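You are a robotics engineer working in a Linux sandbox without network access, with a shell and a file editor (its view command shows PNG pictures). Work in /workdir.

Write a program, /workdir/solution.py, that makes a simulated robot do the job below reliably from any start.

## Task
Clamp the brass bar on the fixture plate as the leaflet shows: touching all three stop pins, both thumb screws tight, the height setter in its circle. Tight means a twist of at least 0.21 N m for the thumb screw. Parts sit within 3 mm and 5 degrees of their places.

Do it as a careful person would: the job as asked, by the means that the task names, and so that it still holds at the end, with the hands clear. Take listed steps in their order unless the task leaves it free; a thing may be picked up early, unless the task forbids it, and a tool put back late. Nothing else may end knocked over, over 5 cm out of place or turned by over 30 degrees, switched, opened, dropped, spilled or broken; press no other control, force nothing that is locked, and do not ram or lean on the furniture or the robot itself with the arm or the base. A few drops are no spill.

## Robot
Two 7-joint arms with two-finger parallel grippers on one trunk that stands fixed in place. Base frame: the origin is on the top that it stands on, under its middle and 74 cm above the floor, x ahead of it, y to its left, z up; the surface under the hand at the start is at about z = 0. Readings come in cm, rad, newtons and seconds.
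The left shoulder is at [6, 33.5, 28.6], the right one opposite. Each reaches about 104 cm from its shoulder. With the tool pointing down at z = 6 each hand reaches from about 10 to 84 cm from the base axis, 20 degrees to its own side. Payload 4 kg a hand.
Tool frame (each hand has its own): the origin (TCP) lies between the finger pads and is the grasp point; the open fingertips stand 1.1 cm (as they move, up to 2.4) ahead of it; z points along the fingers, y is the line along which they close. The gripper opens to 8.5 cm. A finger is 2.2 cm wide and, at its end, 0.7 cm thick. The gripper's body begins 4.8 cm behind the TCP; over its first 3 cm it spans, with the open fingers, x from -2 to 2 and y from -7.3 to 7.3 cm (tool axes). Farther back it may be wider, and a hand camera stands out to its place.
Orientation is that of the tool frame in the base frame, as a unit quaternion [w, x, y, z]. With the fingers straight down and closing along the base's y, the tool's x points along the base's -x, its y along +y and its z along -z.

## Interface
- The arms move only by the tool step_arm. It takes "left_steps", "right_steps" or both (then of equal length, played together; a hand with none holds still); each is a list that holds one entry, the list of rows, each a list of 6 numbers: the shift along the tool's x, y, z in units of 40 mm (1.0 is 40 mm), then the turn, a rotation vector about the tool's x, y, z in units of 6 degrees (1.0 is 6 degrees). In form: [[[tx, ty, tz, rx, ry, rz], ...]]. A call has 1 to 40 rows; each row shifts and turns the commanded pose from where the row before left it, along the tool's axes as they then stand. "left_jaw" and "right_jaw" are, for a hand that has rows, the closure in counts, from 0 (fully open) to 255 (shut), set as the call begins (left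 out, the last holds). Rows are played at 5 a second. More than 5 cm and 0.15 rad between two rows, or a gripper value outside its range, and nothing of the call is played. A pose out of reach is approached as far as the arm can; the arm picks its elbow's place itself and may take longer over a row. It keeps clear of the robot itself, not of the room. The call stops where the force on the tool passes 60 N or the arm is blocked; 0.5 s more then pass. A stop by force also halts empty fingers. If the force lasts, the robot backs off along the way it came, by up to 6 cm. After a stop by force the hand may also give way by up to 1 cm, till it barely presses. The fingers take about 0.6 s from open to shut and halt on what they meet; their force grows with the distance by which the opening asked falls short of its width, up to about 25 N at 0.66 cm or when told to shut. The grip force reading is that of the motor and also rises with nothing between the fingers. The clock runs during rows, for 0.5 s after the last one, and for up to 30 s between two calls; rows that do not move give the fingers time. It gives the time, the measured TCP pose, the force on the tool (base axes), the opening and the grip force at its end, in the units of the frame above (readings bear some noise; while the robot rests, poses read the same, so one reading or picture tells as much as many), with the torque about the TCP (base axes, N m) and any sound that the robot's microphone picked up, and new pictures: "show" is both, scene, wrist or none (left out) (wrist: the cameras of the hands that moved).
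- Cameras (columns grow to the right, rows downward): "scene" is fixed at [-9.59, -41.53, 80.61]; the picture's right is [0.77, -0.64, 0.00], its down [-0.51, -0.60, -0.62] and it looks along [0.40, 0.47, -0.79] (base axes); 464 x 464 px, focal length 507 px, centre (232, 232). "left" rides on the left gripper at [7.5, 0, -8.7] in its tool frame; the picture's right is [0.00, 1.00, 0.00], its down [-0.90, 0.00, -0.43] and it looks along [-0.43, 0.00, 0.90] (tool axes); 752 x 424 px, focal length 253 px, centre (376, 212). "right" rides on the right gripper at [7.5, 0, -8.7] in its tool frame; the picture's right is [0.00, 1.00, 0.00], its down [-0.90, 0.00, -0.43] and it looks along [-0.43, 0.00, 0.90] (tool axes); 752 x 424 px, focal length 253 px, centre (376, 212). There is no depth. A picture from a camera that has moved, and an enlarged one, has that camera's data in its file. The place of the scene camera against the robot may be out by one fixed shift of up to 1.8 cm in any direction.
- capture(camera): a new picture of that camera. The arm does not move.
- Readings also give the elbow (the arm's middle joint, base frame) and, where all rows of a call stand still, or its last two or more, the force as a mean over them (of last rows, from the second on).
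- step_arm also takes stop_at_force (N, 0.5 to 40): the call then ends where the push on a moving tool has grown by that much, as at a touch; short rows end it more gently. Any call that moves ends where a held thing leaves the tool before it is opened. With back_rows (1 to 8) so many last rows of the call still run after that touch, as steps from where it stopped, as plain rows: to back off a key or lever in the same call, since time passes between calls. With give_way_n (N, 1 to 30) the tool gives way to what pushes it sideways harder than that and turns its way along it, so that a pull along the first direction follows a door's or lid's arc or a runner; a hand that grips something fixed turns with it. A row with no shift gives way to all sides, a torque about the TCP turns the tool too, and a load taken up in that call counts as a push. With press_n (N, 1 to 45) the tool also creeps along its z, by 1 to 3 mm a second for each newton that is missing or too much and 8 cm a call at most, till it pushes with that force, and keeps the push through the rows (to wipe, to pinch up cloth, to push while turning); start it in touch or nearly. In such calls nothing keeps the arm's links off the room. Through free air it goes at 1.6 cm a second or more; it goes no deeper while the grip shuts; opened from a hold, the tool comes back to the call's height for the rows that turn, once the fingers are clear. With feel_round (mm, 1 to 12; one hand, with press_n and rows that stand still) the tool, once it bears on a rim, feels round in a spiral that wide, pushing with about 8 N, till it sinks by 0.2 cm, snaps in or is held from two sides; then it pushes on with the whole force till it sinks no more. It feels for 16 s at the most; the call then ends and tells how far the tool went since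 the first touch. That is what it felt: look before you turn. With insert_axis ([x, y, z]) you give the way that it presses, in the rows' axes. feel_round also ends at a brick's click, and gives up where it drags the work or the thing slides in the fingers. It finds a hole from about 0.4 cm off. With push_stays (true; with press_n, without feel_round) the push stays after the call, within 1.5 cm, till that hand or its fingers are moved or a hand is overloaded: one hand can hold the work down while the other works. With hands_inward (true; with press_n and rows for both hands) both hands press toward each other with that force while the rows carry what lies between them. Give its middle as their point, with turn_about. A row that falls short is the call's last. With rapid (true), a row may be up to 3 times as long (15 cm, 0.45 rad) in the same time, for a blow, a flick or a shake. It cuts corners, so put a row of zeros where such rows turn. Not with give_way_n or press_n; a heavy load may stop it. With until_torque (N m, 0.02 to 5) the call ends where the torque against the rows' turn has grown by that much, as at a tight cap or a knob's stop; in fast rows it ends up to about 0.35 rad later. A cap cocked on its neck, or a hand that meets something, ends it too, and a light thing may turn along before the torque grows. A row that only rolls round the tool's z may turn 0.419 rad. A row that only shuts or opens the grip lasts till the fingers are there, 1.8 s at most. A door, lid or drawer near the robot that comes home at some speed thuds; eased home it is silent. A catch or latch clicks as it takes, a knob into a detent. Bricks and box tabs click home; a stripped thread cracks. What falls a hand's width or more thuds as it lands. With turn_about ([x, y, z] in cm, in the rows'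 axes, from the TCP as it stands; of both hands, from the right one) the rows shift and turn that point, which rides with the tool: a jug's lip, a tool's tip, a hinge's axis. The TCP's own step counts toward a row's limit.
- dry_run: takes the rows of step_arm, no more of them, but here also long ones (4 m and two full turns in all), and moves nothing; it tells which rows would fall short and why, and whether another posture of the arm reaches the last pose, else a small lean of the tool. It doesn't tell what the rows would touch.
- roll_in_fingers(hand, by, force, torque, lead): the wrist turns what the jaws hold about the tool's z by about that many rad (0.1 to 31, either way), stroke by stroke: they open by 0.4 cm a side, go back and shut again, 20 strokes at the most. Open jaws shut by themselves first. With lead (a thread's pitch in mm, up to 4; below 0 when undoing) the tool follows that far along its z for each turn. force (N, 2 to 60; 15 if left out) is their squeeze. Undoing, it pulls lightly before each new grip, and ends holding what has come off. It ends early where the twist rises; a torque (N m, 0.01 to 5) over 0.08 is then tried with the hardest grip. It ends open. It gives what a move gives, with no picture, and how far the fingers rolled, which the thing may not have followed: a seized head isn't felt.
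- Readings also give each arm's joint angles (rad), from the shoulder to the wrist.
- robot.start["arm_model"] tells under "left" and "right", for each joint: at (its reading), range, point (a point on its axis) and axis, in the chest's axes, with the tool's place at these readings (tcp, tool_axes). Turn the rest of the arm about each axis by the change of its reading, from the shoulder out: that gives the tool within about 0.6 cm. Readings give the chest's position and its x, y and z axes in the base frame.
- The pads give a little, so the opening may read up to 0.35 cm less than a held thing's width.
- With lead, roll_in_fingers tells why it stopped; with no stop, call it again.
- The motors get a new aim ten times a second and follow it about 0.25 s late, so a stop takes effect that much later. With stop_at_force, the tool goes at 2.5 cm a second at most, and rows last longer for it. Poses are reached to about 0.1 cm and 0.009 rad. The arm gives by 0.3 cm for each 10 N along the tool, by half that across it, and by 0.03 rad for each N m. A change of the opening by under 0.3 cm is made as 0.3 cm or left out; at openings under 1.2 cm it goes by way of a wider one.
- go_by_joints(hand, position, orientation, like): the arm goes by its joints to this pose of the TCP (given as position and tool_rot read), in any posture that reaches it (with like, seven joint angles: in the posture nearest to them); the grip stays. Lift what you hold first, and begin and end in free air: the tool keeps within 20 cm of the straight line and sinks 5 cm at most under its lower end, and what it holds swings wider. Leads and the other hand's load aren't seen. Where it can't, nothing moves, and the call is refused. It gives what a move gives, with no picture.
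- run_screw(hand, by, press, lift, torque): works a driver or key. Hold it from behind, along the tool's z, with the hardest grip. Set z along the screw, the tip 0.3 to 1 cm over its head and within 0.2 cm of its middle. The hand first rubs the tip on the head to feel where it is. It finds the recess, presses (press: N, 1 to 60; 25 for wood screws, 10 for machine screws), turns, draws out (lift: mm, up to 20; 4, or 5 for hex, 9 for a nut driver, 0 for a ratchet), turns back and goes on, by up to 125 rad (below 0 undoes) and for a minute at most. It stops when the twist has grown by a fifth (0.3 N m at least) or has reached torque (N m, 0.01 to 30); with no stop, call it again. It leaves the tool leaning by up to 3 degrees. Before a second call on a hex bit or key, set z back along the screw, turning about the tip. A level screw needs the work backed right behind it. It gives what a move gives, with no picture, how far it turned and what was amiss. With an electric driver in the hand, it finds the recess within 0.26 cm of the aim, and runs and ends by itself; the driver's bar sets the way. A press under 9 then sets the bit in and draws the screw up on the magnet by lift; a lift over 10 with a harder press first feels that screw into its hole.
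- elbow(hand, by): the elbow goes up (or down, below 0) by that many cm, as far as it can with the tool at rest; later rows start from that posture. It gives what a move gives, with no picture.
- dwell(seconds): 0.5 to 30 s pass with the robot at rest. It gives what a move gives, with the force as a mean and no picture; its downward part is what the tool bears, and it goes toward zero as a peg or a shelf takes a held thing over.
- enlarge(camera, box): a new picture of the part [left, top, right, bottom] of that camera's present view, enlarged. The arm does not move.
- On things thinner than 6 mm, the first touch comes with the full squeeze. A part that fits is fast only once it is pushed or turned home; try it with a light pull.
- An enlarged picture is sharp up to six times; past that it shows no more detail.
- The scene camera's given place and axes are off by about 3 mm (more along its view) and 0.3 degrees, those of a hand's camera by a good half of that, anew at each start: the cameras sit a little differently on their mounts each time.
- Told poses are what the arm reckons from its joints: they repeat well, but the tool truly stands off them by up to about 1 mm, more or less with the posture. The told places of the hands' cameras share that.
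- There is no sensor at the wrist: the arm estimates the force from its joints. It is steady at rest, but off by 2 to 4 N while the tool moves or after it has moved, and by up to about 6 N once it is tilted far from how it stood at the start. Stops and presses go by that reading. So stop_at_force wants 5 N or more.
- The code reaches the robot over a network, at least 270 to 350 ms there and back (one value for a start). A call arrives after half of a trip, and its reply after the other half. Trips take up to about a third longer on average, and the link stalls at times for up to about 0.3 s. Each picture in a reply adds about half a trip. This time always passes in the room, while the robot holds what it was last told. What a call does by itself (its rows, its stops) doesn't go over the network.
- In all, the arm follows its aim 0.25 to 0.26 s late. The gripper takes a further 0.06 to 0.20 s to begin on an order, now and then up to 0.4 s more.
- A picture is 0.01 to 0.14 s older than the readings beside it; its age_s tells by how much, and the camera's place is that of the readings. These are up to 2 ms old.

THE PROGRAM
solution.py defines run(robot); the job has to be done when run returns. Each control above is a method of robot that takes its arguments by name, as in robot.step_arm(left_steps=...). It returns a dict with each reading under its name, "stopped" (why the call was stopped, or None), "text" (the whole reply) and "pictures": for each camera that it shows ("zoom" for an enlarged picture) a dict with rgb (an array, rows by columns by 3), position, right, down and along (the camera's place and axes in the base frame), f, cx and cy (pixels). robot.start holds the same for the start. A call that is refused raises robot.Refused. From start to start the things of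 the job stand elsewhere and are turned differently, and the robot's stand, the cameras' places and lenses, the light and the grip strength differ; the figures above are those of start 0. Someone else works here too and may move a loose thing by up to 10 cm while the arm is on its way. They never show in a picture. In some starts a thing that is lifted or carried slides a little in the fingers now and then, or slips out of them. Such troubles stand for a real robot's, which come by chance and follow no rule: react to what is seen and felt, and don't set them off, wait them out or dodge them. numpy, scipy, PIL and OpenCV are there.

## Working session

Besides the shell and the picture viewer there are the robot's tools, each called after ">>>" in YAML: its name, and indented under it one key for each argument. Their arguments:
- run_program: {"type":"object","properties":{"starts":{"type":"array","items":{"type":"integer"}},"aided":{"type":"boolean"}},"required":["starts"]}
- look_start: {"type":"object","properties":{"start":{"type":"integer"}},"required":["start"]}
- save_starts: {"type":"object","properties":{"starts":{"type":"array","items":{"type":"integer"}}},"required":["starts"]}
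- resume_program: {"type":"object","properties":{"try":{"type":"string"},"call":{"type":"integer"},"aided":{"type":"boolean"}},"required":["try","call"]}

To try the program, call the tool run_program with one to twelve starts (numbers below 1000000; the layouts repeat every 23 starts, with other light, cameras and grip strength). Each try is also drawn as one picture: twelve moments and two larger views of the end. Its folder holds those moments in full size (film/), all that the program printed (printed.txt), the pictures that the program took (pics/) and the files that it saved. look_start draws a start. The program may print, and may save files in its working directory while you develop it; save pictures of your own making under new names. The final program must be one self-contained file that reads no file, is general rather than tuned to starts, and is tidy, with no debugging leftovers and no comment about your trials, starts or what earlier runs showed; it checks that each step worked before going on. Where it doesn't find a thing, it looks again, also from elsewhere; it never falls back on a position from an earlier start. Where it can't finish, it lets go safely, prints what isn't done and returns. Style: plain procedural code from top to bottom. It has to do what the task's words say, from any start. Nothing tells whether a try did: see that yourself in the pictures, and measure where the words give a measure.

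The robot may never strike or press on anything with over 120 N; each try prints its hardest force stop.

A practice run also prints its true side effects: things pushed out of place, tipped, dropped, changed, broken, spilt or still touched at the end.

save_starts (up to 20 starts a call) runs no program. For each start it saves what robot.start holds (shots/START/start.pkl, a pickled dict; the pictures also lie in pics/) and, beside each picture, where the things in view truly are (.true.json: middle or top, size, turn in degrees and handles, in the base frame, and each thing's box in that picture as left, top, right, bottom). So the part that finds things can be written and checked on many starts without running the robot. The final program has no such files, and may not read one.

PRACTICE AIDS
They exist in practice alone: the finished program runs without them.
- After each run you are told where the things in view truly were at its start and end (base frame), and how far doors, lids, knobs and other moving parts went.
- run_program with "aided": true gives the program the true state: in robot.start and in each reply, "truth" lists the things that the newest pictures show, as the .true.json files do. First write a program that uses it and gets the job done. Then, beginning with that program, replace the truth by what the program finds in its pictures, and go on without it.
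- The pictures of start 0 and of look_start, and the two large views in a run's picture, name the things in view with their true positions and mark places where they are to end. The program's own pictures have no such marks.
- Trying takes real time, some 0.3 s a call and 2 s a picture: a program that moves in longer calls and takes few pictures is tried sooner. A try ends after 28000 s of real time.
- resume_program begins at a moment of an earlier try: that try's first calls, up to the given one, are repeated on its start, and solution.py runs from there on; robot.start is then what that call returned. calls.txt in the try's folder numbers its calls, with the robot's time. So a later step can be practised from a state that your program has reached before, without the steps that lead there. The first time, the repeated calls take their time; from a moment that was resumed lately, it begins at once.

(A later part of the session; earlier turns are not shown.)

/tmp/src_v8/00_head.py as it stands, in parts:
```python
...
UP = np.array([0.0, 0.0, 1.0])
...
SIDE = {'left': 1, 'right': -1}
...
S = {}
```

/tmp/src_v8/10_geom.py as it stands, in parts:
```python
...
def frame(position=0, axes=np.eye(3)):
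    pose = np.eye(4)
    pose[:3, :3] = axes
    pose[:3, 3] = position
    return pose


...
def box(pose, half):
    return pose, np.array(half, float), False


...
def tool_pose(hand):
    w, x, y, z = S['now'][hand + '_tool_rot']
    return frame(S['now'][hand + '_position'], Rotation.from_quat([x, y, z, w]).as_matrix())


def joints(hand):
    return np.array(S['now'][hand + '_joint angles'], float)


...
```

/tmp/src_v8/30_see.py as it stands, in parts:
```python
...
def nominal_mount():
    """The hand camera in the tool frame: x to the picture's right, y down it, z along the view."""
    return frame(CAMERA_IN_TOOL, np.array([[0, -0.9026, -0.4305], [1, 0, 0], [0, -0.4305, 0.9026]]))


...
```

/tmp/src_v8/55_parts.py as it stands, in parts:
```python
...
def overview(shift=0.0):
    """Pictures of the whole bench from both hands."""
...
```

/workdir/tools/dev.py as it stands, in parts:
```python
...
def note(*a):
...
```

```bash
cd /workdir; cat src/55_parts.py; cat tools/dev.py; cat /tmp/res2.py; cat tools/ld.py
```

```text
def coloured_section(kind):
    return next(section for section in ROUND[kind] if section[3] == COLOUR[kind])


def coloured_middle(kind, pose):
    return carried(pose, np.mean(coloured_section(kind)[1:3]) * UP) if kind in ROUND else pose[:3, 3]


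def look_alikes(kind, pose):
    """The solids near a part, itself aside, that have much the same colour."""
    solids = tall_solids() + (S['fixed']['plate'] if kind == 'screw' else [])
    for part in S['parts']:
        alike = part['kind'] == kind or {part['kind'], kind} == {'post', 'bar'}
        if alike and part is not S['held'] and np.linalg.norm(part['pose'][:3, 3] - pose[:3, 3]) > 1.0:
            solids += part_solids(part['kind'], part['pose'])
    return nearby(solids, pose[:3, 3])


def overlap(kind, pose, views, screens):
    """From 0 to 1, how well a part's coloured surface and that colour in the pictures coincide.

    Where a thing of the same colour lies behind the part, a match says little.
    """
    solids, middle = part_solids(kind, pose), coloured_middle(kind, pose)
    which = ROUND[kind].index(coloured_section(kind)) if kind in ROUND else 0
    span = np.linalg.norm(solids[which][1][1:] if kind in ROUND else solids[which][1]) + 0.6
    square = span * map_grid((-1, -1), (1.01, 1.01), 0.08).reshape(-1, 2)
    screens, others = nearby(screens, middle), look_alikes(kind, pose)
    rings = np.array([(x, y, r) for x, y, r, colour in RINGS if colour == RING_OF.get(kind)]).reshape(-1, 3)
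    both, either = 0.0, 1e-6
    for view in views:
        eye = camera(view)[:3, 3]
        sight = unit(middle - eye)
        aside = unit(np.cross(sight, camera(view)[:3, 1]))
        rays = unit(middle + square @ np.array([aside, np.cross(sight, aside)]) - eye)
        depths = np.array([ray_depths([solid], eye, rays) for solid in solids])
        covered = np.isfinite(depths[which]) & (depths.argmin(0) == which)
        depth = np.minimum(depths.min(0), np.linalg.norm(middle - eye))
        spots = pixels(view, eye + 10 * rays)
        on_plate = carried(np.linalg.inv(S['plate']), eye + rays * (PLATE_TOP - eye[2]) / rays[:, 2:])
        to_rings = np.linalg.norm(on_plate[:, None, :2] - rings[:, :2], axis=2) - rings[:, 2]
        blur = 2.0 * np.linalg.norm(middle - eye) / view['f']
        shown = (in_picture(view, spots) & (ray_depths(screens + view['screens'], eye, rays) > depth - 0.1)
                 & (np.abs(to_rings + 0.18) > 0.2 + blur).all(1))
        telling = shown & np.isinf(ray_depths(others, eye, rays))
        vague = shown & covered & ~telling
        shade = shades(view, spots[None])[0]
        if kind == 'screw' and (telling & ~covered).any():
            shade -= min(np.median(shade[telling & ~covered, 1]) - 0.1, 0)
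        alike = likeness(COLOUR[kind], shade)
        both += np.minimum(alike, covered)[telling].sum() + 0.12 * alike[vague].sum()
        either += max(np.maximum(alike, covered)[telling].sum() + 0.25 * vague.sum(), 0.25 * covered.sum())
    return both / either


def resting_pose(kind, spot, floor, tilt, yaw, roll=0.0):
    """A part at rest on a floor, tipped toward yaw, with its coloured section over a spot."""
    axes = turn(yaw * UP) @ turn([0, tilt, 0]) @ turn([roll, 0, 0])
    if kind in FLAT:
        return frame([*spot[:2], floor + np.abs(axes[2]) @ FLAT[kind]], axes)
    height = max(r * np.sin(tilt) - z * np.cos(tilt) for r, *ends, _ in ROUND[kind] for z in ends)
    middle = np.array(spot[:2]) - np.mean(coloured_section(kind)[1:3]) * axes[:2, 2]
    return frame([*middle, floor + height], axes)


def floors_at(kind, spot, solids):
    """The heights at which a part may stand near a spot: on the bench, on a thing or in a hole."""
    floors = {0.0}
    for pose, half, is_round in solids:
        top = round(pose[2, 3] + half[2], 1)
        gap = distance_to([(pose, half, is_round)], np.array([[*spot[:2], pose[2, 3]]]))[0]
        bears = gap < 1.0 and not is_round or kind == 'bar' and gap < 3.0 and top > PLATE_TOP + 0.5
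        if bears and top < (5.5 if kind in S['lost'] else 5) and half[1] < 20:
            floors.add(top)
            if top > 1.9 and kind in SINKS:
                floors.add(top - SINKS[kind])
            if gap < -0.7:
                floors.discard(0.0)
    return sorted(floors)


def shank_contrast(pose, views, screens):
    """From 0 to 1, how well a screw's shank stands out from what lies to both sides of it."""
    along, found = carried(pose, np.outer(np.linspace(-2.8, 0.7, 15), UP)), [0.25] * 4
    screens = nearby(screens, pose[:3, 3]) + part_solids('screw', pose)[2:]
    for view in views:
        eye = camera(view)[:3, 3]
        across = np.outer(np.linspace(-0.8, 0.8, 13), unit(np.cross(pose[:3, 2], pose[:3, 3] - eye)))
        spots = pixels(view, along[:, None] + across)
        shown = in_picture(view, spots).all(1) & ~hidden(screens + view['screens'], along + 0.4 * UP, eye)
        light = shades(view, spots)[shown, :, 1]
        inner, sides = light[:, 3:-3], light[:, [0, -1]]
        ridge = np.maximum(inner.max(1) - sides.max(1), 0) + np.maximum(sides.min(1) - inner.min(1), 0)
        found += list(ramp(ridge, 0.03, 0.25))
    return np.mean(found)


def certainty(kind, pose, agreement, views, screens):
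    """From 0 to 1, how surely pictures show a part at a pose where its edges agree this well.

    Colour tells nothing of a strap on the grey bench, nor of a screw that stands over the black plate.
    """
    if kind == 'strap':
        return agreement
    if kind == 'screw' and is_upright(pose):
        return max(agreement - 0.15, 0)
    if kind == 'screw':
        agreement *= shank_contrast(pose, views, screens) if pose[2, 2] > -0.9 else 0.7
    odds = 0.8 if kind != 'button' and pose[2, 2] < -0.9 else 1.0
    return odds * agreement * overlap(kind, pose, views, screens)


def is_propped(kind, pose):
    """Whether a bar or a strap does not lie flat on the bench, so that it may have any slant."""
    return kind in FLAT and (pose[2, 3] > FLAT[kind][2] + 0.1 or pose[2, 2] < 0.98)


def is_edgewise(kind, pose):
    return kind in FLAT and abs(pose[2, 1]) > abs(pose[2, 2])


def brightness(pose, views, screens):
    """From 0 to 1, how much of a strap's top shows as light grey."""
    top = carried(pose, np.outer((-3.8, -3, -2, -1.2, 0.6, 1.4, 2.2), [1, 0, 0]))
    top[:, 2] += np.abs(pose[2, 1:3] * FLAT['strap'][1:]).max()
    found = [0.0]
    for view in views:
        spots = pixels(view, top)
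        shown = in_picture(view, spots) & ~hidden(screens + view['screens'], top, camera(view)[:3, 3])
        shade = shades(view, spots[None])[0][shown]
        found += list(likeness('steel', shade) - likeness('black', shade))
    return np.mean(found)


def is_free(kind, pose, solids):
    """Whether a part at this pose keeps out of the bench and of other things."""
    core = coloured_middle(kind, pose)[None]
    if is_propped(kind, pose):
        core = carried(pose, [*itertools.product((-1, 0, 1), repeat=3)] * (np.array(FLAT[kind]) - 0.5))
    return min(core[:, 2].min(), distance_to(solids, core).min()) > 0.1


def settle(kind, pose, views, screens, reaches):
    """Fit a part that rests on its floor; gives its pose and how sure that is."""
    on_end, propped = kind in ROUND and abs(pose[2, 2]) > 0.9, is_propped(kind, pose)
    rise, slant = (0.4, 0.1) if propped and len(views) > 1 else (1e-3, 1e-4)
    pose, agreement = fit(kind, pose, views, (1, 1, rise, slant, slant, 1e-4 if on_end else 0.4), reaches,
                          screens, pivot=coloured_middle(kind, pose))
    if propped:
        agreement *= 0.85 * (brightness(pose, views, screens) if kind == 'strap' else 1)
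    return pose, certainty(kind, pose, agreement, views, screens) * is_free(kind, pose, screens)


def polished(pose, score, views, screens):
    """A lying screw's pose set right by its sharp edges alone, since shadows beside it pass for its colour."""
    if abs(pose[2, 2]) > 0.9 or score < 0.015:
        return pose, score
    knob, axis = coloured_middle('screw', pose), pose[:3, 2]
    floor = pose[2, 3] - resting_pose('screw', knob, 0, np.arccos(axis[2]), 0)[2, 3]
    starts = [resting_pose('screw', knob + along * axis, floor, tilt, heading(axis) + skew)
              for tilt in np.radians(TILTS['screw'][:2]) for along in np.linspace(-0.7, 0.7, 5)
              for skew in np.linspace(-0.24, 0.24, 7)]
    for reaches in (0.25, 0.2, 0.15), (0.2, 0.15, 0.12, 0.1, 0.1):
        tries = [fit('screw', start, views, (1, 1, 1e-3, 1e-4, 1e-4, 0.4), reaches, screens) for start in starts]
        tries.sort(key=lambda item: -item[1])
        starts = [item for item, _ in tries[:8]]
    return tries[0][0], max(score, certainty('screw', *tries[0], views, screens))


def resting_ways(kind, yaw, fallen):
    """The tilts, yaws and rolls at which a part may rest; a flat one's yaw is known but for a half turn."""
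    if kind in FLAT:
        return [(tilt, yaw + half_turn, roll) for half_turn in ((0, PI) if kind == 'strap' else (0,))
                for tilt, roll in np.radians([(0, 0)] + (SLANTS[kind] if fallen else []))]
    tilts = np.radians(TILTS[kind] + (FALLEN_TILTS.get(kind, ()) if fallen else ()))
    yaws = np.arange(0, PI if kind == 'pin' else 2 * PI, PI / 10 if kind == 'screw' else PI / 6)
    return [(tilt, yaw) for tilt in tilts for yaw in (yaws if np.sin(tilt) > 0.5 else [0])]


def identify(kind, spot, views, screens, yaw=0.0):
    """Try each way that a part can rest near a spot; gives the best pose and its score."""
    views = nearest_views(views, np.array(spot), 4)
    if not views:
        return None, 0.0
    ways = resting_ways(kind, yaw, kind in S['lost'] and (kind in ROUND or len(views) > 1))
    poses = [resting_pose(kind, spot, floor, *way) for floor in floors_at(kind, spot, screens) for way in ways]
    poses += [shifted(pose, turn(angle * UP)[:, 0]) for pose in poses for angle in np.arange(6) * PI / 3
              if kind == 'screw' and is_upright(pose)]
    poses += [goal for name, goal in goals() if name == kind == 'screw' and np.linalg.norm(goal[:2, 3] - spot[:2]) < 1]
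    tries = [settle(kind, pose, views[:2], screens, (0.6, 0.35, 0.2)) for pose in poses]
    tries.sort(key=lambda item: -item[1])
    tries = [settle(kind, pose, views, screens, (0.5, 0.4, 0.3, 0.2, 0.15, 0.12)) for pose, _ in tries[:4]]
    tries = [(pose, score - 0.07 * (kind == 'screw' and is_upright(pose))) for pose, score in tries]
    best = max(tries, key=lambda item: item[1])
    return polished(*best, views, screens) if kind == 'screw' else best


def strap_features(shade):
    """Edges by direction, and dark spots the size of a strap's holes."""
    light = shade.mean(2)
    dx, dy = np.gradient(cv2.GaussianBlur(light, (0, 0), 0.6))
    soft = 1 / (dx * dx + dy * dy + 0.05 ** 2)
    dark = ramp(cv2.GaussianBlur(light, (0, 0), 3) - cv2.GaussianBlur(light, (0, 0), 0.8), 0, 0.4)
    return np.dstack([dx * dx * soft, dx * dy * soft, dy * dy * soft, dark])


def flat_candidates(kind, views, grid, floor, edgewise):
    """Places and yaws at which the pictures suggest a bar or a strap that rests at this height."""
    half = np.array(FLAT[kind])[[0, 2, 1] if edgewise else [0, 1, 2]]
    top = floor + 2 * half[2]
    if kind == 'bar':
        layer = overhead(views, grid, top, lambda shade: likeness('yellow', shade))[0][..., 0]
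        pose = find_block(kind, layer, grid, top)[0]
        return [(pose[:3, 3], heading(pose[:3, 0]))]
    xx, xy, yy, dark = np.moveaxis(overhead(views, grid, top, strap_features)[0], 2, 0)

    def layers(yaw):
        c, s = np.cos(yaw), np.sin(yaw)
        along = c * c * xx + 2 * c * s * xy + s * s * yy
        return [xx + yy - 2 * along, 2 * along - xx - yy, dark]

    template = rim_points(half, 0, 0, 1) + [(x, 0, 2) for x in STRAP_HOLES] * (0 if edgewise else 7)
    score, yaw = match(layers, template, np.radians(np.arange(-180, 180, 5)))
    fixtures = [solid for name in ('plate', 'tray', 'rack') for solid in S['fixed'].get(name, [])]
    apart = distance_to(fixtures, np.dstack([grid, 0 * score + 1]))
    score[(apart > 4) if floor else (apart < 0.8)] = 0
    score[distance_to(tall_solids(), np.dstack([grid, 0 * score + top])) < 0.8] = 0
    return [(np.array([*grid[cell], top]), yaw[cell]) for cell in peaks(score, 2.0, 0.25, 5)]


def dark_patches(shade):
    """Where a map is dark and grey, shadows and things wider than a knob aside."""
    light = shade[..., 1]
    around = cv2.morphologyEx(light, cv2.MORPH_CLOSE, cv2.getStructuringElement(cv2.MORPH_ELLIPSE, (21, 21)))
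    return ramp(around - light, 0.3, 0.8) * likeness('steel', shade)


def colour_feature(kind):
    return dark_patches if kind == 'screw' else lambda shade: likeness(COLOUR[kind], shade)


def round_candidates(kind, views, grid):
    """The places at which the pictures agree on a part's colour; long strips of it are the room's."""
    usual = {'screw': (1.5, 3.7), 'setter': (0.3, 2.4, 4.6)}.get(kind, (0.8, 1.8, 3.4))
    heights = usual + ({'screw': (5.8,), 'setter': (1.5, 3.5, 5.7)}.get(kind, ()) if kind in S['lost'] else ())
    radius, blobs = coloured_section(kind)[0], []
    off = np.linalg.norm(map_grid((-2, -2), (2.01, 2.01), CELL), axis=2)
    for height in heights:
        rim_only = kind == 'setter' and height in usual
        kernel = np.exp(-((off - radius) / 0.35) ** 2 if rim_only else -(off / radius / 0.7) ** 2)
        layer = overhead(views, grid, height, colour_feature(kind))[0][..., 0]
        blobs.append(cv2.filter2D(layer, -1, kernel / kernel.sum()))
    blobs = np.stack(blobs)
    if kind in SINKS:
        blobs -= np.maximum(*[ndimage.grey_opening(blobs, size) for size in ((1, 25, 1), (1, 1, 25))])
    for ring in holes_for(kind) if kind in RING_OF else []:
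        blobs[:, np.linalg.norm(grid - ring[:2], axis=2) < 1.7] = 0
    for blob, height in zip(blobs, heights):
        blob[distance_to(bench_solids(), np.dstack([grid, 0 * blob + height]), 1.0) < 0.3] = 0
    if kind == 'screw':
        footprint = [box(S['plate'], (*FLAT['plate'][:2], 50))]
        blobs[1:, distance_to(footprint + S['fixed'].get('tray', []), np.dstack([grid, 0 * blobs[0] + 1])) > -1.0] = 0
        blobs[0, distance_to(footprint, np.dstack([grid, 0 * blobs[0]])) < 1.0] = 0
    spots = [np.array([*grid[cell], heights[blobs[:, cell[0], cell[1]].argmax()]])
             for blob in (blobs if kind == 'screw' else [blobs.max(0)])
             for cell in peaks(blob, 2 * radius, 0.04, missing(kind) + (6 if kind in SINKS else 3))]
    due = kind in SINKS or (kind == 'screw' and any(part['home'] is not None for part in S['parts']))
    spots += [coloured_middle(kind, goal) for name, goal in goals() if name == kind and due
              and (goal[:2, 3] > grid[0, 0]).all() and (goal[:2, 3] < grid[-1, -1]).all()]
    return [(spot, 0.0) for spot in spots]


def candidates(kind, views, grid):
    """The places and yaws at which to try a part. One that fell may lie on a thing, or right where it fell."""
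    if kind in FLAT:
        rests = [(0, False)]
        if kind in S['lost']:
            rests += [(PLATE_TOP, False), (3.6, False)] + [(0, True), (PLATE_TOP, True)] * (kind == 'strap')
        return [place for rest in rests for place in flat_candidates(kind, views, grid, *rest)]
    return round_candidates(kind, views, grid) + [(S['lost'][name], 0.0) for name in S['lost'] if name == kind]


def strongest_colour(kind, pose, views):
    """The spot within a few cm of a round part at which pictures show most of its colour."""
    middle = coloured_middle(kind, pose)
    grid = map_grid(middle[:2] - 6, middle[:2] + 6, CELL)
    layer = overhead(views, grid, middle[2], colour_feature(kind))[0][..., 0]
    layer = ndimage.gaussian_filter(layer, 0.7 * coloured_section(kind)[0] / CELL, mode='constant')
    layer[np.linalg.norm(grid - middle[:2], axis=2) > 3] = 0
    return np.array([*grid[np.unravel_index(layer.argmax(), layer.shape)], middle[2]])


def holes_for(kind):
    return [carried(S['plate'], [x, y, PLATE_TOP / 2]) for x, y, _, colour in RINGS if colour == RING_OF[kind]]


def missing(kind):
    return WANTED[kind] - sum(part['kind'] == kind for part in S['parts'])


def doubts(kind, pose):
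    """How often a close look has failed to show such a part at this place."""
    return sum(item == kind and np.linalg.norm(place - pose[:3, 3]) < 1.5 for item, place in S['doubted'])


def find_parts(views, low, high, strictness=1.0):
    """Add the missing parts that the pictures show in this stretch of the bench."""
    grid = map_grid(np.maximum(low, S['bench'][0]), np.minimum(high, S['bench'][1]), CELL)
    for kind in ('bar', 'strap', 'setter', 'post', 'button', 'pin', 'screw'):
        if missing(kind) == 0 or grid.size == 0:
            continue
        screens = bench_solids()
        places = candidates(kind, views, grid)
        tries = [identify(kind, spot, views, screens, yaw) for spot, yaw in places]
        unsure = [spot for (spot, _), (_, score) in zip(places, tries) if kind == 'screw' and 0.003 < score < 0.1]
        tries += [identify(kind, spot + 0.8 * turn(angle * UP)[:, 0], views, screens)
                  for spot in unsure if spot[2] < PLATE_TOP for angle in np.arange(4) * PI / 2]
        note('tries', kind, [(pose, round(score, 2)) for pose, score in tries if score > 0.05])
        for pose, score in sorted(tries, key=lambda item: -item[1]):
            if (missing(kind) and score > 0 and score > strictness * SURE[kind] * (1 + 0.5 * doubts(kind, pose))
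                    and is_free(kind, pose, bench_solids())):
                S['parts'].append({'kind': kind, 'pose': pose, 'home': None})


def overview(shift=0.0):
    """Pictures of the whole bench from both hands."""
    views = []
    for hand, side in SIDE.items():
        set_jaw(hand, 0)
        for x, y, yaw, tilt in STATIONS:
            if go_to(hand, frame([x + shift, y * side, 30], hand_axes(np.radians(yaw * side), np.radians(tilt)))):
                views.append(wide_view(hand))
    return views


def survey():
    """Find the room, the plate and the parts; tells whether the plate was found."""
    views = []
    for shift in (0, 3):
        views += overview(shift)
        for hand in SIDE:
            balance_white(hand, views)
        measure_room(views)
        if find_fixtures(views):
            find_parts(views, *S['bench'])
            calibrate(views + [close_view(hand, holes_for('screw'), 2.0)
                               for side in SIDE for hand in viewpoints(S['plate'][:3, 3], 3, [side], 12)])
            note('calibrated', S['plate'], [np.linalg.inv(nominal_mount())[:3] @ S['mount'][hand][:, 3] for hand in SIDE])
            return True
    return False


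def viewpoints(place, count, hands=('left', 'right'), distance=19):
    """Bring a hand over a place on the bench from several sides in turn, and name it each time."""
    axes = [hand_axes(yaw, tilt) for yaw in np.arange(0, 2 * PI, PI / 6) for tilt in (0, 0.3, -0.3, 0.6)]
    tools = np.array([frame([*place[:2], 1] - distance * item[:, 2], item) for item in axes])
    used = np.zeros(len(tools))
    for _ in range(count + 2):
        merit = np.array([merits(hand, tools, 0 * UP, opening(hand), bench_solids(), 0) - used
                          - 0.1 * np.abs(posture(hand, tools)[0] - joints(hand)).max(1)
                          - 0.02 * np.linalg.norm(tool_pose(hand)[:3, 3] - place) for hand in hands])
        which, i = np.unravel_index(merit.argmax(), merit.shape)
        if count == 0 or not np.isfinite(merit[which, i]):
            break
        used += 3 * np.abs(tools[:, :3, 1] @ tools[i, :3, 1]) ** 2
        if go_to(hands[which], tools[i]):
            count -= 1
            yield hands[which]


def look_round(place, strictness=1.0):
    """Look again at the loose parts round a place, and for the missing ones."""
    note('look round', place)
    views = [wide_view(hand) for hand in viewpoints(place, 2)]
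    for part in list(S['parts']):
        spot = coloured_middle(part['kind'], part['pose'])
        if part['home'] is None and np.linalg.norm(spot - place) < 14 and nearest_views(views, spot, 1):
            score = settle(part['kind'], part['pose'], views, bench_solids([part]), (0.3, 0.2, 0.15))[1]
            if score < 0.6 * SURE[part['kind']]:
                forget(part)
    if views:
        find_parts(views, place[:2] - 18, place[:2] + 18, strictness)


def forget(part):
    note('forget', part['kind'], part['pose'])
    S['parts'] = [item for item in S['parts'] if item is not part]




# ================= dev only
import pickle, time, traceback, os
DEV = {'calls': 0, 'truth': {}, 'log': None, 'looks': []}
NAMES = {'rest button': 'button', 'stop pin': 'pin', 'heel post': 'post', 'brass bar': 'bar', 'clamp strap': 'strap', 'thumb screw': 'screw', 'height setter': 'setter'}
def _fmt(a):
    if isinstance(a, np.ndarray) and a.shape == (4, 4):
        tilt = np.degrees(np.arccos(np.clip(a[2, 2], -1, 1))); v = a[:3, 0] if abs(a[2, 2]) > .95 or a[2, 2] < -.45 else -a[:3, 2]
        return '(%.2f,%.2f,%.2f t%.0f y%.0f)' % (*a[:3, 3], tilt, np.degrees(heading(v)))
    if isinstance(a, np.ndarray): return '[' + ' '.join('%.2f' % v for v in a.ravel()) + ']'
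    if isinstance(a, (list, tuple)): return '[' + ' '.join(_fmt(x) for x in a) + ']'
    if isinstance(a, (float, np.floating)): return '%.2f' % a
    return str(a)
def note(*a):
    extra = ''
    if a[0] in ('inspect', 'seated', 'aim') and DEV.get('last'):
        c = [t for t in DEV['last'] if NAMES.get(t['name']) == a[1]]
        if c:
            t = min(c, key=lambda t: np.linalg.norm(np.array(t['centre']) - (a[-1][:3, 3] if a[0] == 'aim' else tool_pose(DEV['hand'])[:3, 3] * [1, 1, .5])))
            extra = ' TRUE %s t%d y%d' % (t['centre'], t['tilt'], t['yaw'])
    DEV['log'].write('%4d %6.1f %s%s\n' % (DEV['calls'], S['now']['time_s'], ' '.join(_fmt(x) for x in a), extra)); DEV['log'].flush()
    if a[0] == 'step':
        pickle.dump(_snap(), open('S_%d.pkl' % DEV['calls'], 'wb'))
def _snap():
    return pickle.loads(pickle.dumps({k: ({a: b for a, b in v.items() if a not in ('pictures', 'truth')} if k == 'now' else v) for k, v in S.items() if k != 'robot'}))
class _Robot:
    def __init__(self, robot): self.r = robot; self.start = robot.start; self.Refused = robot.Refused
    def __getattr__(self, name):
        def call(**k):
            DEV['calls'] += 1
            try: r = getattr(self.r, name)(**k)
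            except self.Refused as e:
                note('REFUSED', name, str(e)[:150]); raise
            if name in ('enlarge', 'capture'):
                DEV['last'] = r.get('truth'); DEV['hand'] = k['camera']
                pic = list(r['pictures'].values())[0]
                pickle.dump((DEV['calls'], k['camera'], {a: b for a, b in pic.items() if a != 'rgb'}, _snap(), r.get('truth')), DEV['lookfile']); DEV['lookfile'].flush()
            elif r['stopped']: note('  stopped', name, r['stopped'][:110])
            return r
        return call
_run = run
def run(robot):
    import threading
    dog = threading.Timer(3600, lambda: os._exit(3)); dog.daemon = True; dog.start()
    DEV['log'] = open('log.txt', 'w'); DEV['lookfile'] = open('looks.pkl', 'wb')
    try: (dev_main if 'dev_main' in globals() else _run)(_Robot(robot))
    except Exception:
        DEV['log'].write(traceback.format_exc()); print('CRASH', traceback.format_exc()[-300:])
    DEV['log'].write('cpu %.0f\n' % time.process_time()); DEV['log'].close()
def resume(robot, path, calls):
    S.update(pickle.load(open(path, 'rb'))); DEV['calls'] = calls
    if not robot.start.get('pictures') or len(robot.start['pictures']) < 3:
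        robot.start = dict(robot.start, pictures={h: dict(rgb=np.zeros((424, 752, 3), np.uint8), f=252.9, cx=376, cy=212) for h in SIDE})
    S['robot'] = robot
def dev_main(robot):
    resume(robot, '/workdir/runs/033_start114/S_197.pkl', 192); S['now'] = robot.r.start
    hand = 'right'; was = opening(hand); at = tool_pose(hand)
    set_jaw(hand, 0); print('open', was, 'closed on', opening(hand))
    slide(hand, shifted(at, -5 * at[:3, 2]), 1.0); print('lifted', opening(hand))
    slide(hand, at, 0.5, stop_at_force=10); let_go(hand, was, -HOVER * at[:3, 2])
    post = [p for p in S['parts'] if p['kind'] == 'post' and p['home'] is None][0]
    seek(post, at[:3, 3])
    look_again('post', 2)
    print([_fmt(p['pose']) for p in S['parts'] if p['kind'] == 'post'])
import pickle, glob, numpy as np, cv2, sys
def load(s):
    d = sorted(glob.glob(f'/workdir/runs/01[34]_start{s}/log.pkl'))[-1]
    start, log = pickle.load(open(d,'rb'))
    truth={}
    for r in [start]+[r for h,r in log]:
        for t in r.get('truth',[]): truth[(t['name'],tuple(t['centre']))]=t
    return start, log, list(truth.values())
def project(pic,P):
    d=np.asarray(P,float)-pic['position']; z=d@pic['along']
    return np.stack([pic['cx']+pic['f']*(d@pic['right'])/z, pic['cy']+pic['f']*(d@pic['down'])/z],-1), z
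def src(*names):
    g={}
    fs=sorted(glob.glob('/workdir/src/*.py'))
    for f in fs: exec(compile(open(f).read(),f,'exec'),g)
    return g
def setup(g,s):
    S=g['S']; S.clear(); st,log,truth=load(s)
    S.update(now=st,parts=[],held=None,fixed={},white={},mount={h:g['nominal_mount']() for h in g['SIDE']})
    views=[]
    for h,r in log:
        S['now']=r; views.append(g['as_view'](h,r['pictures'][h]))
    for h in g['SIDE']: g['balance_white'](h,views)
    return views,truth
def show(ims,cols,name='a'):
    ims=[np.ascontiguousarray(i) for i in ims]
    while len(ims)%cols: ims.append(ims[0]*0)
    cv2.imwrite(f'/workdir/view/{name}.png',np.vstack([np.hstack(ims[i:i+cols]) for i in range(0,len(ims),cols)])[...,::-1])
def u8(a): 
    a=np.clip(np.nan_to_num(a)*255,0,255).astype(np.uint8)[::-1,::-1]
    return a if a.ndim==3 and a.shape[2]==3 else np.dstack([a]*3)
NAMES={'rest button':'button','stop pin':'pin','heel post':'post','brass bar':'bar','clamp strap':'strap','thumb screw':'screw','height setter':'setter'}
def tparts(truth): return [dict(t,kind=NAMES[t['name']]) for t in truth if t['name'] in NAMES]
def desc(kind,pose):
    tilt=np.degrees(np.arccos(np.clip(pose[2,2],-1,1)))
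    v=pose[:3,0] if kind in('bar','strap') else -pose[:3,2]
    return '%s(%.1f,%.1f,%.1f) t%.0f y%.0f'%(kind,*pose[:3,3],tilt,np.degrees(np.arctan2(v[1],v[0])))
def crop(g,view,point,half=3.5,size=220,draw=()):
    c=g['pixels'](view,np.array(point,float)); sc=view['f']/((np.array(point)-g['camera'](view)[:3,3])@g['camera'](view)[:3,2])
    k=size/(2*half*sc); M=np.array([[k,0,size/2-k*(c[0]-.5)],[0,k,size/2-k*(c[1]-.5)]])
    im=cv2.warpAffine(view['rgb'],M,(size,size),flags=cv2.INTER_CUBIC)
    for kind,pose in draw:
        e=g['visible_edges'](kind,pose,view,[])
        for u in (g['pixels'](view,g['carried'](pose,e[0]))-c)*k+size/2:
            if 0<=u[0]<size and 0<=u[1]<size: im[int(u[1]),int(u[0])]=(0,255,0)
    return np.ascontiguousarray(im[::-1,::-1])
def true_pose(g,t):
    turn,frame,UP=g['turn'],g['frame'],g['UP']; k=t['kind']
    if k in g['FLAT']: return frame(t['centre'],turn(np.radians(t['yaw'])*UP))
    return frame(t['centre'],turn(np.radians(t['yaw']+180)*UP)@turn([0,np.radians(t['tilt']),0]))
def tdesc(tool):
    return '(%.0f,%.0f) y%.0f t%.0f'%(*tool[:2,3],np.degrees(np.arctan2(tool[1,0],tool[0,0])),np.degrees(np.arcsin(tool[2,0])))
def wire(g,view,solids,point,half,size):
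    im=crop(g,view,point,half,size)[::-1,::-1].copy()
    c=g['pixels'](view,np.array(point,float)); sc=view['f']/((np.array(point)-g['camera'](view)[:3,3])@g['camera'](view)[:3,2]); k=size/(2*half*sc)
    for pose,h,rd in solids:
        a=np.linspace(0,2*np.pi,40) if rd else np.pi/4+np.arange(5)*np.pi/2
        ring=np.stack([np.cos(a),np.sin(a)],1)*(1 if rd else 2**.5)
        for z in (-1,1):
            P=g['carried'](pose,np.column_stack([ring,0*a+z])*h)
            u=(g['pixels'](view,P)-c)*k+size/2
            if np.abs(u).max()<1e4: cv2.polylines(im,[u.astype(np.int32)],False,(0,255,0),1)
    return np.ascontiguousarray(im[::-1,::-1])
def looks(run):
    out={}
    with open(f'/workdir/runs/{run}/looks.pkl','rb') as f:
        while True:
            try: r=pickle.load(f)
            except EOFError: break
            out[r[0]]=r
    return out
def look(g,run,call,L=None):
    """restore S at a capture and give (view, truth)"""
    L=L or looks(run); c,hand,meta,snap,truth=L[call]
    g['S'].clear(); g['S'].update(pickle.loads(pickle.dumps(snap)))
    fs=sorted([x for x in glob.glob(f'/workdir/runs/{run}/pics/*.png') if '/000_' not in x],key=lambda x:int(x.split('/')[-1].split('_')[0]))
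    f=fs[len(fs)-len(L)+sorted(L).index(call)]
    return g['as_view'](hand,dict(meta,rgb=cv2.imread(f)[...,::-1])),truth
```

View /workdir/runs/035_start129/film.png

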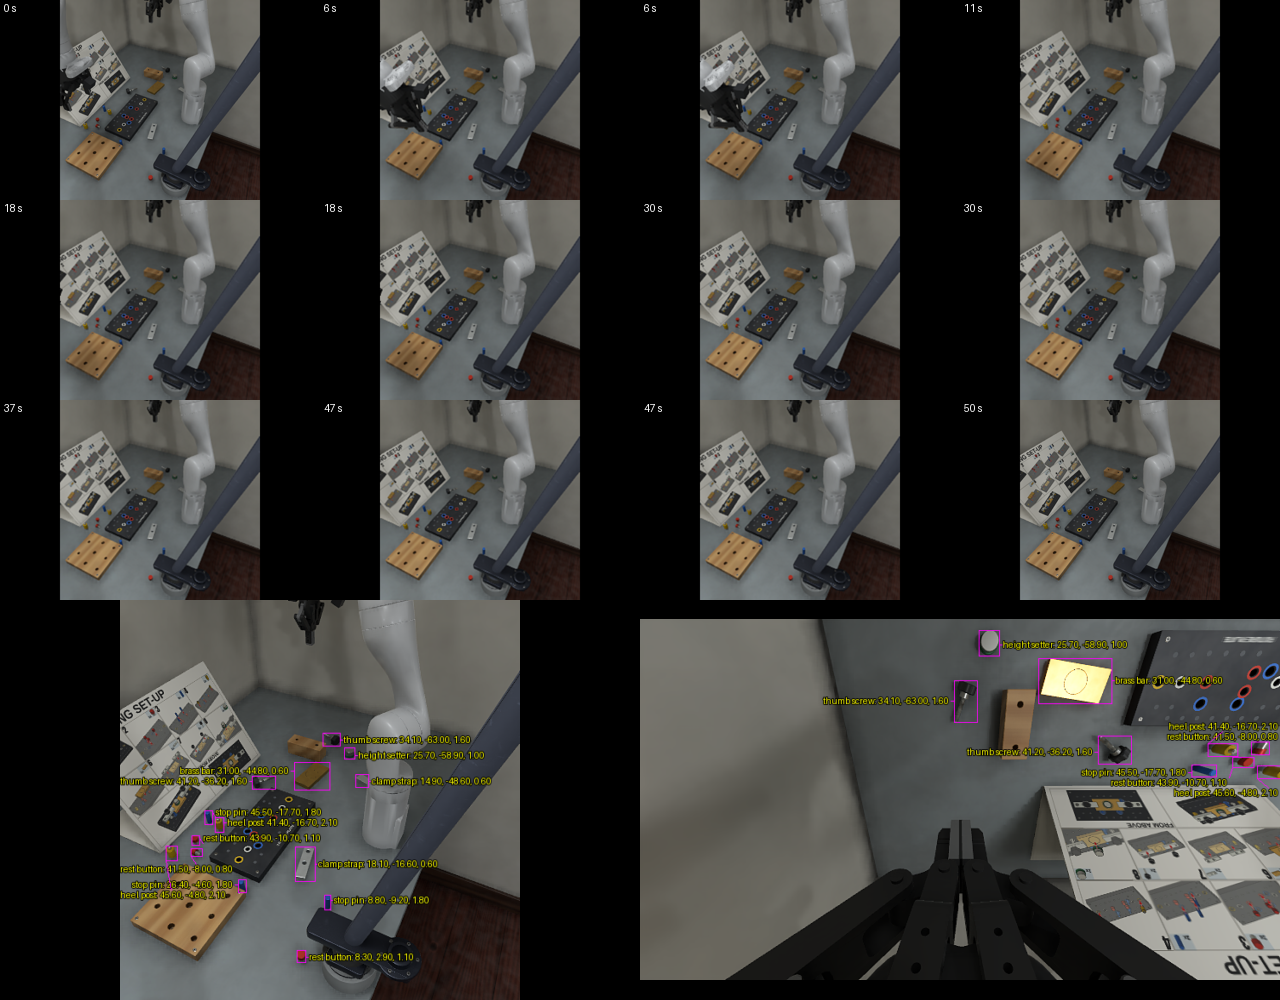

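>>> save_starts:
  starts: [129]

```text
shots/129: start.pkl, pics/000_scene.true.json, pics/000_right.true.json, pics/000_left.true.json
```

```bash
cd /workdir; cat > /tmp/ov.py <<'EOF'
def dev_main(robot):
    unseen = [box(frame([70, 0, 0]), (25, 45, 24)), box(frame([72, 0, 100]), (10, 200, 100)),
              box(frame([0, -62, 100]), (200, 10, 100))]
    S.update(robot=robot, now=robot.start, parts=[], held=None, lost={}, doubted=[], avoided=[], white={},
             fixed={'unseen': unseen}, bench=(np.array([0, -48.0]), np.array([62, 50.0])),
             shift={hand: 0 * UP for hand in SIDE}, mount={hand: nominal_mount() for hand in SIDE})
    global hop
    _hop = hop
    def hop(hand, node, halvings=4):
        ok = _hop(hand, node, halvings)
        note('hop', hand, halvings, node, ok, joints(hand), tool_pose(hand))
        return ok
    v = overview()
    print(len(v))
EOF
./build.sh dev /tmp/ov.py; cat src/10_geom.py; sed -n 1,80p src/00_head.py
```

```text
2216 solution.py
# ---------------------------------------------------------------- poses and solids

def turn(vector):
    return Rotation.from_rotvec(vector).as_matrix()


def frame(position=0, axes=np.eye(3)):
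    pose = np.eye(4)
    pose[:3, :3] = axes
    pose[:3, 3] = position
    return pose


def shifted(pose, shift):
    pose = pose.copy()
    pose[..., :3, 3] += shift
    return pose


def carried(pose, points):
    """Points given in a pose's own axes, in the base frame."""
    return np.asarray(points, float) @ pose[:3, :3].T + pose[:3, 3]


def unit(vector):
    return vector / np.maximum(np.linalg.norm(vector, axis=-1, keepdims=True), 1e-9)


def heading(vector):
    return np.arctan2(vector[1], vector[0])


def angle_between(pose, other):
    return Rotation.from_matrix(pose[:3, :3].T @ other[:3, :3]).magnitude()


def hand_axes(yaw, tilt=0.0):
    """Fingers down with the camera toward yaw; tilt swings the fingers toward the camera's side."""
    return turn(yaw * UP) @ turn([0, -tilt, 0]) @ np.diag([1.0, -1.0, -1.0])


def box(pose, half):
    return pose, np.array(half, float), False


def rod(start, end, radius):
    start, end = np.array(start, float), np.array(end, float)
    z = unit(end - start)
    x = unit(np.cross(z, [0.6, 0.8, 0.01]))
    half = np.array([radius, radius, np.linalg.norm(end - start) / 2])
    return frame((start + end) / 2, np.stack([x, np.cross(z, x), z], 1)), half, True


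def part_solids(kind, pose):
    if kind in FLAT:
        return [box(pose, FLAT[kind])]
    return [(pose @ frame((low + high) / 2 * UP), np.array([r, r, (high - low) / 2]), True)
            for r, low, high, _ in ROUND[kind]]


def distance_to(solids, points, cap=12.0):
    """Signed distance from each point to the nearest solid, up to cap."""
    flat = points.reshape(-1, 3)
    nearest = np.full(len(flat), cap)
    middle, spread = (flat.max(0) + flat.min(0)) / 2, np.linalg.norm(np.ptp(flat, axis=0)) / 2
    for pose, half, is_round in nearby(solids, middle, spread + cap):
        local = np.abs((flat - pose[:3, 3]) @ pose[:3, :3])
        near = np.flatnonzero((local[:, 0] < half[0] + cap) & (local[:, 1] < half[1] + cap))
        over = local[near] - half
        if is_round:
            over = np.stack([np.hypot(local[near, 0], local[near, 1]) - half[0], over[:, 2]], 1)
        gap = np.linalg.norm(np.maximum(over, 0), axis=1) + np.minimum(over.max(1), 0)
        nearest[near] = np.minimum(nearest[near], gap)
    return nearest.reshape(points.shape[:-1])


def nearby(solids, point, within=12.0):
    return [solid for solid in solids
            if np.linalg.norm(np.maximum(np.abs((point - solid[0][:3, 3]) @ solid[0][:3, :3]) - solid[1], 0)) < within]


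def ray_depths(solids, eye, rays):
    """How far each ray from the eye runs before it meets a solid, in its own lengths."""
    nearest = np.full(len(rays), np.inf)
    for pose, half, is_round in solids:
        start, ray = (eye - pose[:3, 3]) @ pose[:3, :3], rays @ pose[:3, :3] + 1e-9
        ends = (half - 0.02 - start) / ray, (0.02 - half - start) / ray
        low, high = np.minimum(*ends).T, np.maximum(*ends).T
        enter, leave = np.maximum.reduce(low), np.minimum.reduce(high)
        if is_round:
            a, b = ray[:, 0] ** 2 + ray[:, 1] ** 2, ray[:, :2] @ start[:2]
            root = np.sqrt(np.maximum(b * b - a * (start[:2] @ start[:2] - (half[0] - 0.02) ** 2), 0))
            enter, leave = np.maximum(enter, (-b - root) / a), np.minimum(leave, (-b + root) / a)
        nearest = np.where((leave > np.maximum(enter, 0)) & (enter < nearest), enter, nearest)
    return nearest


def hidden(solids, points, eye):
    """Which of the points a solid hides from the eye."""
    return ray_depths(solids, eye, points - eye) < 1


# ---------------------------------------------------------------- the arms

def shoulder(hand):
    return np.array([6.0, 33.0 * SIDE[hand], 28.59])


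def other(hand):
    return 'left' if hand == 'right' else 'right'


def tool_pose(hand):
    w, x, y, z = S['now'][hand + '_tool_rot']
    return frame(S['now'][hand + '_position'], Rotation.from_quat([x, y, z, w]).as_matrix())


def joints(hand):
    return np.array(S['now'][hand + '_joint angles'], float)


def opening(hand):
    return float(S['now'][hand + '_opening'])


def tip_ahead(width):
    """How far the fingertips stand ahead of the TCP at this opening."""
    return np.sqrt(5.75 ** 2 - (width / 2 - 0.57) ** 2) - 3.3


def euler(order, *angles):
    return Rotation.from_euler(order, np.stack(angles, -1).reshape(-1, len(order))).as_matrix()


def forward(hand, q):
    """Elbows, wrists and tool poses for rows of joint angles."""
    s, q = SIDE[hand], np.atleast_2d(q)
    upper = euler('ZY', -s * q[:, 0], q[:, 1])
    fore = upper @ euler('ZY', s * q[:, 2], q[:, 3])
    elbow = shoulder(hand) + UPPER_ARM * upper[:, :, 2]
    wrist = elbow + FOREARM * fore[:, :, 2]
    tool = np.tile(np.eye(4), (len(q), 1, 1))
    tool[:, :3, :3] = fore @ euler('ZYZ', s * q[:, 4], q[:, 5], s * q[:, 6]) * [-1, -1, 1]
    tool[:, :3, 3] = wrist + WRIST_TO_TCP * tool[:, :3, 2]
    return elbow, wrist, tool


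def posture(hand, poses, like=None):
    """Joint angles, elbow up, for a stack of tool poses, and which of them the arm can take."""
    s = SIDE[hand]
    reach = poses[:, :3, 3] - WRIST_TO_TCP * poses[:, :3, 2] - shoulder(hand)
    cosine = ((reach ** 2).sum(1) - UPPER_ARM ** 2 - FOREARM ** 2) / (2 * UPPER_ARM * FOREARM)
    bend = np.arccos(np.clip(cosine, -1, 1))
    lean = (np.arctan2(np.hypot(reach[:, 0], reach[:, 1]), reach[:, 2])
            - np.arctan2(FOREARM * np.sin(bend), UPPER_ARM + FOREARM * np.cos(bend)))
    swing = np.arctan2(reach[:, 1], reach[:, 0])
    rest = euler('ZY', swing, lean + bend).transpose(0, 2, 1) @ poses[:, :3, :3] * [-1, -1, 1]
    roll = s * np.arctan2(rest[:, 1, 2], rest[:, 0, 2])
    pitch = np.arccos(np.clip(rest[:, 2, 2], -1, 1))
    spin = s * np.arctan2(rest[:, 2, 1], -rest[:, 2, 0])
    flip = np.cos(roll - (0 if like is None else like[..., 4])) < 0
    roll, spin = [(angle + PI * flip + PI) % (2 * PI) - PI for angle in (roll, spin)]
    q = np.stack([-s * swing, lean, 0 * lean, bend, roll, np.where(flip, -pitch, pitch), spin], 1)
    return q, ((q > JOINT_LOW) & (q < JOINT_HIGH)).all(1) & (pitch > 0.15)


def hand_spheres(width):
    """The hand as spheres in the tool frame: points on the fingers, then the bulk with a margin."""
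    tip = tip_ahead(width)
    outline = [(0, 0), (0.7, 0), (1.35, 0.7), (1.35, 1.5), (1.35, 2.5), (1.35, 3.6), (0, 1), (0, 2.2)]
    spheres = []
    for s in (-1, 1):
        spheres += [(x, s * (width / 2 + out), tip - back, 0.0)
                    for out, back in outline for x in (-1.1, -0.55, 0, 0.55, 1.1)]
        spheres += [(0, s * (width / 2 + 1.2), tip - 5.0, 2.0), (0, s * (width / 2 + 1.8), tip - 7.0, 2.4),
                    (0, s * (4.7 + 0.1 * width), -7.5, 2.5), (0, s * 1.5, -7.0, 2.6),
                    (5.5, s * 2.5, -15.5, 4.2)]
    spheres += [(0, 0, -11.5, 4.8), (-3.8, 0, -10.2, 2.7), (-3.8, 0, -12.5, 2.7), (8.3, 0, -10.2, 3.5)]
    spheres += [(0, 0, z, 5.8) for z in (-16, -21, -26, -31)]
    return np.array(spheres)


def hand_solids(pose, width):
    """The fingers and their links as boxes, for what they hide from the camera."""
    tip = tip_ahead(width)
    solids = [box(pose @ frame([0, 0, -7.0]), (2.3, 7.0, 2.0))]
    for s in (-1, 1):
        solids += [box(pose @ frame([0, s * (width / 2 + 0.8), tip - 1.85]), (1.25, 0.7, 2.0)),
                   box(pose @ frame([0, s * (width / 2 + 1.3), tip - 4.6]), (1.7, 1.3, 1.1)),
                   box(pose @ frame([0, s * (width / 4 + 2.4), tip - 6.6]), (2.1, 2.4, 1.5))]
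    return solids


def arm_solids(hand, q=None):
    elbow, wrist, tool = [item[0] for item in forward(hand, joints(hand) if q is None else q)]
    return [rod(shoulder(hand), elbow + 5 * unit(elbow - shoulder(hand)), 6.0), rod(elbow, wrist, 6.0),
            box(tool @ frame([2.5, 0, -20.5]), (8.5, 7.5, 15.5))] + hand_solids(tool, opening(hand))


def robot_solids():
    """The columns that carry the arms and the camera mast between them."""
    return ([rod([6, 33 * s, 0], [6, 33 * s, 33], 4.9) for s in (-1, 1)]
            + [rod([0, 0, 0], [0, 0, 8.6], 5.2), rod([-1, 0, 0], [-1, 0, 110], 2.6),
               box(frame([-4, 0, 9.65]), (11.3, 2.9, 1.05))])


def bench_solids(skip=()):
    """Everything on the bench, the table top aside."""
    solids = robot_solids() + [solid for group in S['fixed'].values() for solid in group]
    for part in S['parts']:
        if part is not S['held'] and not any(part is item for item in skip):
            solids += part_solids(part['kind'], part['pose'])
    return solids


def top_of(solid):
    return solid[0][2, 3] + np.abs(solid[0][2, :3]) @ solid[1]


def above_plate(skip=()):
    return [solid for solid in bench_solids(skip) if top_of(solid) > PLATE_TOP + 0.1]


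def clearance(hand, q, width, solids, load=None, floor=0.0):
    """The least gap, for each row of joint angles, between arm, hand and load and the room."""
    elbow, wrist, tool = forward(hand, q)
    spheres = hand_spheres(width)
    if load is not None:
        spheres = np.vstack([spheres, load])
    points = spheres[:, :3] @ tool[:, :3, :3].transpose(0, 2, 1) + tool[:, None, :3, 3]
    links = [shoulder(hand) + f * (elbow - shoulder(hand)) for f in (0.45, 0.65, 0.85, 1.0)]
    links += [elbow + f * (wrist - elbow) for f in (0.25, 0.5, 0.75)]
    points = np.concatenate([points, np.stack(links, 1)], 1)
    radii = np.concatenate([spheres[:, 3], np.full(len(links), 7.0)])
    fine = radii == 0
    to_floor = (points[..., 2] - radii - floor - 0.1) * np.where(fine, 15, 1)
    return np.minimum.reduce([distance_to(solids, points[:, fine], 3.0).min(1), to_floor.min(1),
                              (distance_to(solids, points[:, ~fine], 10.0) - radii[~fine]).min(1)])


def load_spheres(kind, grip):
    """A part in the fingers as spheres in the tool frame."""
    spheres = []
    for pose, half, is_round in part_solids(kind, grip):
        corners = [(0, 0, z) for z in (-1, 1)] if is_round else [(x, y, 0) for x in (-1, 0, 1) for y in (-1, 1)]
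        spheres += [(*point, half[0] if is_round else half[2]) for point in carried(pose, corners * half)]
    return np.array(spheres)


def held_spheres():
    return None if S['held'] is None else load_spheres(S['held']['kind'], S['grip'])


"""Clamp the brass bar on the fixture plate, following the leaflet.

Lengths are in cm, angles in rad. A pose is a 4 x 4 matrix in the base frame. A part's pose
lies in its middle, with z pointing up as the part is fitted and x along a bar or a strap.
"""
import itertools

import cv2
import numpy as np
from scipy import ndimage
from scipy.spatial.transform import Rotation

PI = np.pi
UP = np.array([0.0, 0.0, 1.0])

# The robot.
SIDE = {'left': 1, 'right': -1}
UPPER_ARM, FOREARM, WRIST_TO_TCP = 42.08, 31.43, 30.95
JOINT_HIGH = np.array([2.95, 2.1, 2.95, 2.5, 2.95, 1.95, 2.93])
JOINT_LOW = np.array([-2.95, -2.1, -2.95, 0.3, -2.95, -1.95, -2.93])
FULLY_OPEN, EMPTY = 8.5, 0.3
CAMERA_IN_TOOL = np.array([7.5, 0.0, -8.7])

# Round parts as stacked sections (radius, from z, to z, colour); flat parts as half sizes.
ROUND = {
    'button': [(0.5, -1.1, 0.1, 'steel'), (0.8, 0.1, 1.1, 'red')],
    'pin': [(0.6, -1.8, 1.8, 'blue')],
    'post': [(0.5, -2.1, -0.9, 'steel'), (0.9, -0.9, 1.3, 'ochre'), (0.41, 1.3, 2.1, 'steel')],
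    'screw': [(0.4, -3.05, 0.95, 'steel'), (0.8, 0.95, 1.75, 'steel'), (1.55, 1.75, 3.05, 'black')],
    'setter': [(1.5, -1.0, -0.4, 'green'), (1.3, -0.4, 1.0, 'steel')],
}
FLAT = {'bar': (5.0, 2.5, 0.6), 'strap': (4.3, 1.2, 0.6), 'plate': (6.5, 13.1, 1.0),
        'tray': (8.0, 7.8, 1.1), 'rack': (5.3, 2.25, 2.2)}
COLOUR = {'button': 'red', 'pin': 'blue', 'post': 'ochre', 'bar': 'yellow', 'strap': 'steel',
          'screw': 'black', 'setter': 'green', 'tray': 'wood', 'rack': 'wood'}
WANTED = {'button': 3, 'pin': 3, 'post': 2, 'bar': 1, 'strap': 2, 'screw': 2, 'setter': 1}
# How far from upright each round part comes to rest (degrees), and how else it may after a fall.
TILTS = {'button': (0, 90, 76, 180), 'pin': (0, 90), 'post': (0, 90, 180), 'screw': (90, 76, 180), 'setter': (0,)}
FALLEN_TILTS = {'screw': (0,), 'setter': (100, 180)}
# The pitch and roll (degrees) of a flat part that has fallen against something or on its edge.
SLANTS = {'bar': [(13, 0), (-13, 0), (0, 26), (0, -26)],
          'strap': [(17, 0), (-17, 0), (32, 0), (-32, 0), (0, 45), (0, -45), (0, 90)]}
# The width that the fingers take, and where along an upright or a flat part their tips go.
WIDTH = {'button': 1.6, 'pin': 1.2, 'post': 1.8, 'bar': 5.0, 'strap': 2.4, 'screw': 3.1, 'setter': 2.6}
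HOLD_AT = {'button': (0.2,), 'pin': (0.8,), 'post': (0.0,), 'screw': (1.85,), 'setter': (-0.2,),
           'bar': (0.0, 1.0, -1.0, 2.0, -2.0), 'strap': (1.8, 0.6, 3.0, -1.0, -2.6)}
HOVER, PLAY = 6.5, 1.0
SINKS = {'button': 1.2, 'pin': 1.5, 'post': 1.2}
# The least score at which a part counts as seen.
SURE = {'button': 0.16, 'pin': 0.2, 'post': 0.12, 'bar': 0.18, 'strap': 0.27, 'screw': 0.05, 'setter': 0.08}
STRAP_HOLES = (3.1, -0.3)
# How far a fitted part may seem off its place, and the bar off a pin.
OFF_ALLOWED, GAP_ALLOWED = {'setter': 0.2, 'bar': 0.6, 'screw': 0.7}, 0.04
# The thumb screws: pitch (mm), how far they run down (cm and rad), and the twists asked for (N m).
PITCH, THREAD_RUN, SNUG, TIGHT = 1.25, 0.55, 0.2, 0.27
FULL_RUN = THREAD_RUN * 10 / PITCH * 2 * PI
CELL = 0.25

# The plate's marked holes (x, y from its middle, outer radius of the ring, colour).
PLATE_TOP = 2.0
RINGS = [(1.3, 3.2, 0.97, 'red'), (-1.3, 3.2, 0.97, 'red'), (0.0, -3.5, 0.97, 'red'),
         (3.125, 3.0, 1.065, 'blue'), (3.125, -3.0, 1.065, 'blue'), (-1.5, 5.625, 1.065, 'blue'),
         (0.0, 11.0, 0.97, 'yellow'), (0.0, -11.0, 0.97, 'yellow'),
         (0.0, 7.6, 0.87, 'steel'), (0.0, -7.6, 0.87, 'steel')]
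RING_OF = {'button': 'red', 'pin': 'blue', 'post': 'yellow', 'screw': 'steel'}

# Where each hand looks over the bench from: x, y to its own side, yaw and tilt in degrees.
STATIONS = [(32, 12, 180, 10), (20, 8, 195, 25), (34, 12, 270, 10), (36, 12, 0, 15), (36, 34, 0, 15),
            (32, 35, 90, 20), (32, 35, 150, 25)]

# What the program knows: the robot, its last readings, the bench and the parts.
S = {}
```

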